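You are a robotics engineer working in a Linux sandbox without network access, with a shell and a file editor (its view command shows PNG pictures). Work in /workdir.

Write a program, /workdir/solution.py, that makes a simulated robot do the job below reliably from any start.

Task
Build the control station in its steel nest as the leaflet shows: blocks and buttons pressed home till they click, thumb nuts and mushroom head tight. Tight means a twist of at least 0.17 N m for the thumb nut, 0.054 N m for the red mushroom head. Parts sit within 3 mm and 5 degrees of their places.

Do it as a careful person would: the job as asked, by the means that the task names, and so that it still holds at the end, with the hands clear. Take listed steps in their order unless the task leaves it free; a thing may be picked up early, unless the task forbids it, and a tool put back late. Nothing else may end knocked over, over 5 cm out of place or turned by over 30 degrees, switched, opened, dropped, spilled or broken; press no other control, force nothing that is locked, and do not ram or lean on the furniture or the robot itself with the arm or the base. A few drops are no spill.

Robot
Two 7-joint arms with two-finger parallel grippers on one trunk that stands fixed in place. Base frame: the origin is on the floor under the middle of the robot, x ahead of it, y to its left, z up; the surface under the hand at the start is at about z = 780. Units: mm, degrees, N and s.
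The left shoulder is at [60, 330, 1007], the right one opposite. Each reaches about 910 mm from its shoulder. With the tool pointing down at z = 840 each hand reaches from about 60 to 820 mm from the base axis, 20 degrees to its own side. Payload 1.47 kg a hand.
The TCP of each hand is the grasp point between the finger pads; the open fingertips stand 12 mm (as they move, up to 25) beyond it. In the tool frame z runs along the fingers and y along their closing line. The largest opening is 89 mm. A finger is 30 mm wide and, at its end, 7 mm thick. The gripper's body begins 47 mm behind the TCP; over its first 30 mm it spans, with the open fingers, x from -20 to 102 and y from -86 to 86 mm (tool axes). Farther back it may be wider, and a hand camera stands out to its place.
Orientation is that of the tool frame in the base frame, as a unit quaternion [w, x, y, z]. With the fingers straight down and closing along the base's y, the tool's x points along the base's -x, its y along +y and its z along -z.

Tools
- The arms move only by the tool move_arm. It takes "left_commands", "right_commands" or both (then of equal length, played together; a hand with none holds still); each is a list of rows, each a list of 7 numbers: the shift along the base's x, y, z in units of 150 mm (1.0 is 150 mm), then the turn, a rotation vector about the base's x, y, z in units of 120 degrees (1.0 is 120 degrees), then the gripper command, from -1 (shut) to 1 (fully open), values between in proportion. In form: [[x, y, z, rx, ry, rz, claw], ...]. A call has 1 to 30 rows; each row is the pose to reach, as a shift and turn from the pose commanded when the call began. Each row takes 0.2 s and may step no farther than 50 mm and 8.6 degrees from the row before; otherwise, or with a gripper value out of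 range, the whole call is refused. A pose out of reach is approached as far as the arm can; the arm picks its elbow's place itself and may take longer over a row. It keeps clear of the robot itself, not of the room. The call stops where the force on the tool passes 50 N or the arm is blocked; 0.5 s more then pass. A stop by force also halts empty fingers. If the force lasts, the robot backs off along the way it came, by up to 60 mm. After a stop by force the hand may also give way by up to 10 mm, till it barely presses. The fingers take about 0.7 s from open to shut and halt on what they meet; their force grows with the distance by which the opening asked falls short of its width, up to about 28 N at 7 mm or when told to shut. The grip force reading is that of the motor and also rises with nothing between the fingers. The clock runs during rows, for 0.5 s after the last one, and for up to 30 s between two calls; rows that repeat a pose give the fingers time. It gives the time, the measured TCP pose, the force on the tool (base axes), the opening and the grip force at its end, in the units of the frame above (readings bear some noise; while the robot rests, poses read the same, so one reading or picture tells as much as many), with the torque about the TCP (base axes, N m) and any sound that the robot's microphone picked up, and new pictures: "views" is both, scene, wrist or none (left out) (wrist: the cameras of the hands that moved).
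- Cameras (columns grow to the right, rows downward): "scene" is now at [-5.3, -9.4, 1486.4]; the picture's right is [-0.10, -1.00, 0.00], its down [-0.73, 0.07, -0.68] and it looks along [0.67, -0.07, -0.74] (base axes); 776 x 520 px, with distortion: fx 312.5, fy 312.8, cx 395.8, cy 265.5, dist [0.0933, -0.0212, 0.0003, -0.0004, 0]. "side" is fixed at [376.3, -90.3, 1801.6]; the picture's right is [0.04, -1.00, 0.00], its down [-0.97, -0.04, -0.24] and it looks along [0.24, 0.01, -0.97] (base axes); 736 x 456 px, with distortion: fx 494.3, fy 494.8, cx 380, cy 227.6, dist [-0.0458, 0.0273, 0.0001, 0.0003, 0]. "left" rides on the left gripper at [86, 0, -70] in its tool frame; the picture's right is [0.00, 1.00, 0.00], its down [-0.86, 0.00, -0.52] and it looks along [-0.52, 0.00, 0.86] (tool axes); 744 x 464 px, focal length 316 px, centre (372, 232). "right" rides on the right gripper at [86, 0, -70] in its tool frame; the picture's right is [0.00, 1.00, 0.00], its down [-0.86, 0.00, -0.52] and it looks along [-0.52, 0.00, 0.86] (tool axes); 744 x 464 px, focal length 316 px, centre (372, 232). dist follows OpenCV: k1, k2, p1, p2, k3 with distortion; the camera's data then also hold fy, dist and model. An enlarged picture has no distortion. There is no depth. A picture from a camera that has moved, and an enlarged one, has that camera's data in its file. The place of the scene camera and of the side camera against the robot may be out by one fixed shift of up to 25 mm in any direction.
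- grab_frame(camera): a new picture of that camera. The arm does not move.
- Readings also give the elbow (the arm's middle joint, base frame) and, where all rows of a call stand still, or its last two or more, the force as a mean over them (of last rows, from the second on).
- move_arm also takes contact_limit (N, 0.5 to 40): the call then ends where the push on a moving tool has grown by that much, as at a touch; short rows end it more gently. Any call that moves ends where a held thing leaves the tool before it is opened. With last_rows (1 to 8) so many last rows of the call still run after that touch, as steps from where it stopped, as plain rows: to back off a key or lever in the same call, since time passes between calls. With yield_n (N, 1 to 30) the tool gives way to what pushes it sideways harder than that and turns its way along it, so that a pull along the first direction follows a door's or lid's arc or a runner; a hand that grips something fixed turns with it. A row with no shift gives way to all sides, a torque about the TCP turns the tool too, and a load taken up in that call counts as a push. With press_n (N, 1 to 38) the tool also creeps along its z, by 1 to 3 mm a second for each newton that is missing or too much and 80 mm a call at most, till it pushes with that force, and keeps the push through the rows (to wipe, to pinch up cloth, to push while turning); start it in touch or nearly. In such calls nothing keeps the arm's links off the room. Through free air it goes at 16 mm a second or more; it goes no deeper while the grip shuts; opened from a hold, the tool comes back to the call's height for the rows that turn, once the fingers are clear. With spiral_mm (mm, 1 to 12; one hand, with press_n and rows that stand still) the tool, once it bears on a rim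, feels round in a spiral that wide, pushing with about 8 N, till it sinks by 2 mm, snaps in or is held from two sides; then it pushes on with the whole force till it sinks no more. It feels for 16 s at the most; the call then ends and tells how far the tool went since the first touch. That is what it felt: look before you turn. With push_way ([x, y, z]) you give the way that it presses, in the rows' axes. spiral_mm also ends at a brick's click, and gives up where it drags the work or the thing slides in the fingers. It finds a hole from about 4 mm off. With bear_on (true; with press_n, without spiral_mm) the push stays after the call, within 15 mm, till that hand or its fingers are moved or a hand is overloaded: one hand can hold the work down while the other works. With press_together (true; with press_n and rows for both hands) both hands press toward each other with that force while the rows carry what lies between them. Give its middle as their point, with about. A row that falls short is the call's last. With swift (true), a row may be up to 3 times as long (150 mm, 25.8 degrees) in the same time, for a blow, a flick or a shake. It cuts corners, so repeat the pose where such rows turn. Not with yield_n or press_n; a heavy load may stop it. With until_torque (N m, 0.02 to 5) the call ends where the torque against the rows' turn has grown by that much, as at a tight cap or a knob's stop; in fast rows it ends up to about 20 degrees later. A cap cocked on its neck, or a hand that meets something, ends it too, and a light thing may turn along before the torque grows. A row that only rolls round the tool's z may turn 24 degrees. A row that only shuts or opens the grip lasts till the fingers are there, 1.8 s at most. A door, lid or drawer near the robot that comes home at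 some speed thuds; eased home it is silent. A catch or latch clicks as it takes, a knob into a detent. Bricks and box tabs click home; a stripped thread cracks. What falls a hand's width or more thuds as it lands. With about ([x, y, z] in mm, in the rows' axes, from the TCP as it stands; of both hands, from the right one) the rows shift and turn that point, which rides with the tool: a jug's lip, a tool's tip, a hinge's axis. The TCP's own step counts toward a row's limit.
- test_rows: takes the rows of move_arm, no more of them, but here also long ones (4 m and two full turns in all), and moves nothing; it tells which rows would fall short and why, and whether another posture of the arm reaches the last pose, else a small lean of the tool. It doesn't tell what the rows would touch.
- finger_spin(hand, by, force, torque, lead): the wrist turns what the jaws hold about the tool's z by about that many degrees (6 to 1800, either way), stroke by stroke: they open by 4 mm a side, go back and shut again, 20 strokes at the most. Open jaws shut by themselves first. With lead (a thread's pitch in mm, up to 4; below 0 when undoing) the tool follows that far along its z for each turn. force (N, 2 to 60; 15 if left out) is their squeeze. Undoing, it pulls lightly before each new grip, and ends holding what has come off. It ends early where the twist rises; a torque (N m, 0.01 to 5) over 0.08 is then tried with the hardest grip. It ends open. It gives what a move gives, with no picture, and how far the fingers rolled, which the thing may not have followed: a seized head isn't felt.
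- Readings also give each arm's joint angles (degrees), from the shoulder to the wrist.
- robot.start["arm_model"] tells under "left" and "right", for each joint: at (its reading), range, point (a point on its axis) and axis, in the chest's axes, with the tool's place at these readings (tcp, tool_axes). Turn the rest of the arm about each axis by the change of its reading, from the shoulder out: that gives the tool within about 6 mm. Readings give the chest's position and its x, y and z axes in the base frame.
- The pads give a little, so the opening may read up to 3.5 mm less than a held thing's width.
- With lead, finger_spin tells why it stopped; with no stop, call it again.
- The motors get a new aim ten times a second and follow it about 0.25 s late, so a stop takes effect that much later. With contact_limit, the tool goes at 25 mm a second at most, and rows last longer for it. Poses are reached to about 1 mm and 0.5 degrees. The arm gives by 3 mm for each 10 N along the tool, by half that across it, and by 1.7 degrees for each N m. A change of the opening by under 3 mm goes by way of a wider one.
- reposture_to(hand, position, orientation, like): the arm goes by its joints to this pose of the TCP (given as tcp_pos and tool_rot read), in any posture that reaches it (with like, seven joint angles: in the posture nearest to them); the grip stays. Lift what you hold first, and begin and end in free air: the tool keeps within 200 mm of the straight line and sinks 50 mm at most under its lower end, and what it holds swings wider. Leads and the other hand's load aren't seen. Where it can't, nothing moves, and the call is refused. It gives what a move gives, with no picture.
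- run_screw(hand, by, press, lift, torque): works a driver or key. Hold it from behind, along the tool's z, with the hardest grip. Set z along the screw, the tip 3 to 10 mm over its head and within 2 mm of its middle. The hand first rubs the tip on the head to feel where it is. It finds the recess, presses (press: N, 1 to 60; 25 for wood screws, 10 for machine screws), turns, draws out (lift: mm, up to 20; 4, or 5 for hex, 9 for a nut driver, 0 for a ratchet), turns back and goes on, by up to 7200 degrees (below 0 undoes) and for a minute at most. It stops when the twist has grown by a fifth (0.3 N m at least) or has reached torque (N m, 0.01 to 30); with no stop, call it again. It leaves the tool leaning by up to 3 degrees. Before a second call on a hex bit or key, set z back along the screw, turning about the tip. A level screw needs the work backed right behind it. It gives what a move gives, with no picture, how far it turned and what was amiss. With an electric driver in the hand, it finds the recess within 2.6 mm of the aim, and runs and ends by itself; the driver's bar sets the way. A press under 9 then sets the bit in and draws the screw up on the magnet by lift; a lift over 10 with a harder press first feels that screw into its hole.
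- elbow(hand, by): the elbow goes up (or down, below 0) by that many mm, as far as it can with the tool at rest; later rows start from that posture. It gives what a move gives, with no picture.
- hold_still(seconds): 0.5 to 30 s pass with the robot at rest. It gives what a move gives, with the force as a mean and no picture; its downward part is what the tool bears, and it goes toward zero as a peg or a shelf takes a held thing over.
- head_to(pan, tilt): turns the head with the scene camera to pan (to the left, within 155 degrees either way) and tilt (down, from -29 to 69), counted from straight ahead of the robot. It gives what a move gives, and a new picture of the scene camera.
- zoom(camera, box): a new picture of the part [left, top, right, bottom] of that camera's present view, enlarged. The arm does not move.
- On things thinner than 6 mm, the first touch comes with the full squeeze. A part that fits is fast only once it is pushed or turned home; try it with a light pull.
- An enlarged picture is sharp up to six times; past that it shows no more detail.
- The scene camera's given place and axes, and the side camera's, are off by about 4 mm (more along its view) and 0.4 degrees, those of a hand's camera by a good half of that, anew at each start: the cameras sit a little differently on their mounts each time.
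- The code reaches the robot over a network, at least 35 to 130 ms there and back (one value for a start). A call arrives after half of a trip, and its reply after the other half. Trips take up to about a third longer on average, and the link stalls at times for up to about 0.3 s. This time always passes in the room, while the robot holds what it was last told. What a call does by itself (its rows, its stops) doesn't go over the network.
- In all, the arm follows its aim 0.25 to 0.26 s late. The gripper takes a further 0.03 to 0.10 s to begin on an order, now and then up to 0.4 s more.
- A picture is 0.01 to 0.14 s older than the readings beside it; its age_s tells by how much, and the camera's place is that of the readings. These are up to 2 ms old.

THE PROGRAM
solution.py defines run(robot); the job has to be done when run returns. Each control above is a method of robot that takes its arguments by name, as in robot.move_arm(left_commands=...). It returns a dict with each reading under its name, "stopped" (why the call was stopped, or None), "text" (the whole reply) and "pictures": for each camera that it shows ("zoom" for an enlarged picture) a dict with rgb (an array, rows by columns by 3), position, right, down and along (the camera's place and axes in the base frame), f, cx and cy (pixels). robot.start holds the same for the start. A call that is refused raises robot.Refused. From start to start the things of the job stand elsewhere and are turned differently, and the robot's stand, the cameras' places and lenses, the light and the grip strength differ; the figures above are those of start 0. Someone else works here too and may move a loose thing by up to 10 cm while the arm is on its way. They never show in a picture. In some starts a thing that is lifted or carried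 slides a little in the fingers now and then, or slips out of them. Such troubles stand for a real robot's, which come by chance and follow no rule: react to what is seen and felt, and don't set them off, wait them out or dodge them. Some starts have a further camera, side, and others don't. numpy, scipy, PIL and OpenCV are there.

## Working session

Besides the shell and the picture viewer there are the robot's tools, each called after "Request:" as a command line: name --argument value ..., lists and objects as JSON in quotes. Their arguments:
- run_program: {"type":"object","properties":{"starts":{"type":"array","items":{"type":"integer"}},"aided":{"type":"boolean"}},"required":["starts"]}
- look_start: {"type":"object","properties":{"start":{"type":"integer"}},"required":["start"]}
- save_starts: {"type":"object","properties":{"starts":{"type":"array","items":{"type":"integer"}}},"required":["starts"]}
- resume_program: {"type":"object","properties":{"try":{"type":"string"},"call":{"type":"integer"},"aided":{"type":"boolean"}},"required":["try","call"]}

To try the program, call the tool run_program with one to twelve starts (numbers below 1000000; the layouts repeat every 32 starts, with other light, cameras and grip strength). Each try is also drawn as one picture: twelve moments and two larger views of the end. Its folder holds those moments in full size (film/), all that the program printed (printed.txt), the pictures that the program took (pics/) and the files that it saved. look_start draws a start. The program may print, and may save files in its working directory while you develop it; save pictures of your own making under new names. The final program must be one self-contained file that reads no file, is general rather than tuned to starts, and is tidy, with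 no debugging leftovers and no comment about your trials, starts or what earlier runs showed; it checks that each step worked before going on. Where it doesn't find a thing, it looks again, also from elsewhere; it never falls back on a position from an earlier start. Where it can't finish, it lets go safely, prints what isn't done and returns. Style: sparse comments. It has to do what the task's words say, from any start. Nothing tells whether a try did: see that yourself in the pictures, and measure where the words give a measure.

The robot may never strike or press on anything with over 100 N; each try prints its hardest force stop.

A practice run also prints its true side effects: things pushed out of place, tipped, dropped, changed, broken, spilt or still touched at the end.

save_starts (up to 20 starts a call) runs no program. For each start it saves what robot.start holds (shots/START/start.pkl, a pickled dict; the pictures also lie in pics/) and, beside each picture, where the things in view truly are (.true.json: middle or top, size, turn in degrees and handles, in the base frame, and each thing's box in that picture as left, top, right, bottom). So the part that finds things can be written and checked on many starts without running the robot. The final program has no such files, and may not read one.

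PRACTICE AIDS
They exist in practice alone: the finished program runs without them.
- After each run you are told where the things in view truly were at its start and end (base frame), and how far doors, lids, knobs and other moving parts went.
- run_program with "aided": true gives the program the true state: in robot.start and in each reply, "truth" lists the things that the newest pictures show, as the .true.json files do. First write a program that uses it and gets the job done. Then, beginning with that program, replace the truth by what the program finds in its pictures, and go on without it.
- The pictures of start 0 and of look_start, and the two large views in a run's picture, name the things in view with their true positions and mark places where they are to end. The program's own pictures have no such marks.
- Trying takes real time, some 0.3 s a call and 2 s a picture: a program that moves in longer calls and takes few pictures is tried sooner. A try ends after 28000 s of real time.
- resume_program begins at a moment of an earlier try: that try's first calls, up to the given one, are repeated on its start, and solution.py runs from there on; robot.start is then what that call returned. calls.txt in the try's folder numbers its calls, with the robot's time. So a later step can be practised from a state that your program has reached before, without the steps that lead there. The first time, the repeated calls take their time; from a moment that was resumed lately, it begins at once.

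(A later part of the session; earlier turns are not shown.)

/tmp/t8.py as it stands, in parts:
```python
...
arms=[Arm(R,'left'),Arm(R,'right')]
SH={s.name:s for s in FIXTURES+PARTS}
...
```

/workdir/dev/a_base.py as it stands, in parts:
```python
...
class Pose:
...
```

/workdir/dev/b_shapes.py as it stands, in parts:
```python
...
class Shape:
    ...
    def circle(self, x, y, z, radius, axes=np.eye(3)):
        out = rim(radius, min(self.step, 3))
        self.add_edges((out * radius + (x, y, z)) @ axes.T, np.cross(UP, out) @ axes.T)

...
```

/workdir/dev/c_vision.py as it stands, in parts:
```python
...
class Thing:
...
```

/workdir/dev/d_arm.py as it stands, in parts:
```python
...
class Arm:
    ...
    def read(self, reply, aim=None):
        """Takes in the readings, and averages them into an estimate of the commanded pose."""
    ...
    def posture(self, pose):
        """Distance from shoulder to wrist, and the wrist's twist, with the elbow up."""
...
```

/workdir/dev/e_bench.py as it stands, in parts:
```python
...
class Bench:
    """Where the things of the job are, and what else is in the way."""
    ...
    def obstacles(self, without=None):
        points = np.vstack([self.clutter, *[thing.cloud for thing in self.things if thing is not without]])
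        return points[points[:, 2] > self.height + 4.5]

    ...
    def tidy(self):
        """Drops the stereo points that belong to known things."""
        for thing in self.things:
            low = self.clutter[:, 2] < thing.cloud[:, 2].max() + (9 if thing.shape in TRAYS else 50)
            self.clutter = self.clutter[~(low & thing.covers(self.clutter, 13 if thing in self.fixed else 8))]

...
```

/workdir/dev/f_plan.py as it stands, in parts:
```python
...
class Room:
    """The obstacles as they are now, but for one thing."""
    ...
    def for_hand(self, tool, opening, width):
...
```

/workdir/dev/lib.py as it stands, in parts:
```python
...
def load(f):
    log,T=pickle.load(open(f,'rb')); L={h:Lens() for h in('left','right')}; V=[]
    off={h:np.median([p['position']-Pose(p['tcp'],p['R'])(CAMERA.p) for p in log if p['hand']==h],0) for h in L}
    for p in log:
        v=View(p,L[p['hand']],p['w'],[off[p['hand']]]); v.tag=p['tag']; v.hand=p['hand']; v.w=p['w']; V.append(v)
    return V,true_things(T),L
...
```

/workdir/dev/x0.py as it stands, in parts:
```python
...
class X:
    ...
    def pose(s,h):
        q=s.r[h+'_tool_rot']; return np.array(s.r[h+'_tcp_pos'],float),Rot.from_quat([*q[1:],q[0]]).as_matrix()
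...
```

```bash
cd /workdir; cat > /tmp/t9.py <<'E'
exec(open('/tmp/t8.py').read().split("for f in sorted")[0])
f='/tmp/bench_010_start3.pkl'
th,C,bare,H=pickle.load(open(f,'rb')); B=Bench(); B.height,B.clutter,B.bare=H,C,bare
for n,p,Rm in th: (B.fixed if SH[n] in FIXTURES else B.loose).append(Thing(SH[n],Pose(p,Rm)))
B.tidy()
part=[t for t in B.loose if t.shape is COVER][0]; room=Room(B,part); print(part.pose.p,part.pose.yaw)
for g in GRIPS[COVER]:
    t=part.pose@g.pose
    if g.pose.tilt>179 and g.opening==64: print(g.pose.p,round(room.for_hand(t,g.opening,g.width),1),arms[0].posture(t))
im=np.zeros((700,1400,3),np.uint8); C=B.obstacles()
for x,y,z in C[np.argsort(C[:,2])]: cv2.circle(im,(int((700-y)),int((1000-x))),1,tuple(int(c) for c in cv2.applyColorMap(np.uint8([[min((z-770)*2.5,255)]]),cv2.COLORMAP_JET)[0,0]),-1)
cv2.imwrite('/tmp/m.png',im)
E
python3 /tmp/t9.py
```

```text
[719.29 201.4  780.28] 92.01374720092677
[ 0.  0. 28.] 0.0 (np.float64(596.9450605153202), np.float64(-76.85483718858438))
[ 0.  0. 34.] 0.0 (np.float64(597.4380888152857), np.float64(-76.85500178233536))
[-20.   0.  28.] 0.0 (np.float64(601.7434533830647), np.float64(-75.20398892030265))
[-20.   0.  34.] 0.0 (np.float64(602.2325533854679), np.float64(-75.20417124945189))
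[20.  0. 28.] 0.0 (np.float64(592.710471215857), np.float64(-78.52869498507464))
[20.  0. 34.] 0.0 (np.float64(593.2070190132982), np.float64(-78.52884473997811))
[-40.   0.  28.] 0.0 (np.float64(607.09378067996), np.float64(-73.57847547184589))
[-40.   0.  34.] 0.2 (np.float64(607.5785736680643), np.float64(-73.57867953188436))
[40.  0. 28.] 0.0 (np.float64(589.0504437797515), np.float64(-80.22304143263494))
[40.  0. 34.] 0.0 (np.float64(589.5500742577099), np.float64(-80.2231785405027))
[ 0.  0. 28.] 0.0 (np.float64(596.9450605153202), np.float64(103.14516281141562))
[ 0.  0. 34.] 0.0 (np.float64(597.4380888152857), np.float64(103.14499821766464))
[-20.   0.  28.] 0.0 (np.float64(601.7434533830647), np.float64(104.79601107969735))
[-20.   0.  34.] 0.0 (np.float64(602.2325533854679), np.float64(104.79582875054811))
[20.  0. 28.] 0.0 (np.float64(592.710471215857), np.float64(101.47130501492536))
[20.  0. 34.] 0.0 (np.float64(593.2070190132982), np.float64(101.47115526002189))
[-40.   0.  28.] 0.0 (np.float64(607.09378067996), np.float64(106.42152452815411))
[-40.   0.  34.] 0.2 (np.float64(607.5785736680643), np.float64(106.42132046811564))
[40.  0. 28.] 0.0 (np.float64(589.0504437797515), np.float64(99.77695856736506))
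[40.  0. 34.] 0.0 (np.float64(589.5500742577099), np.float64(99.7768214594973))
```

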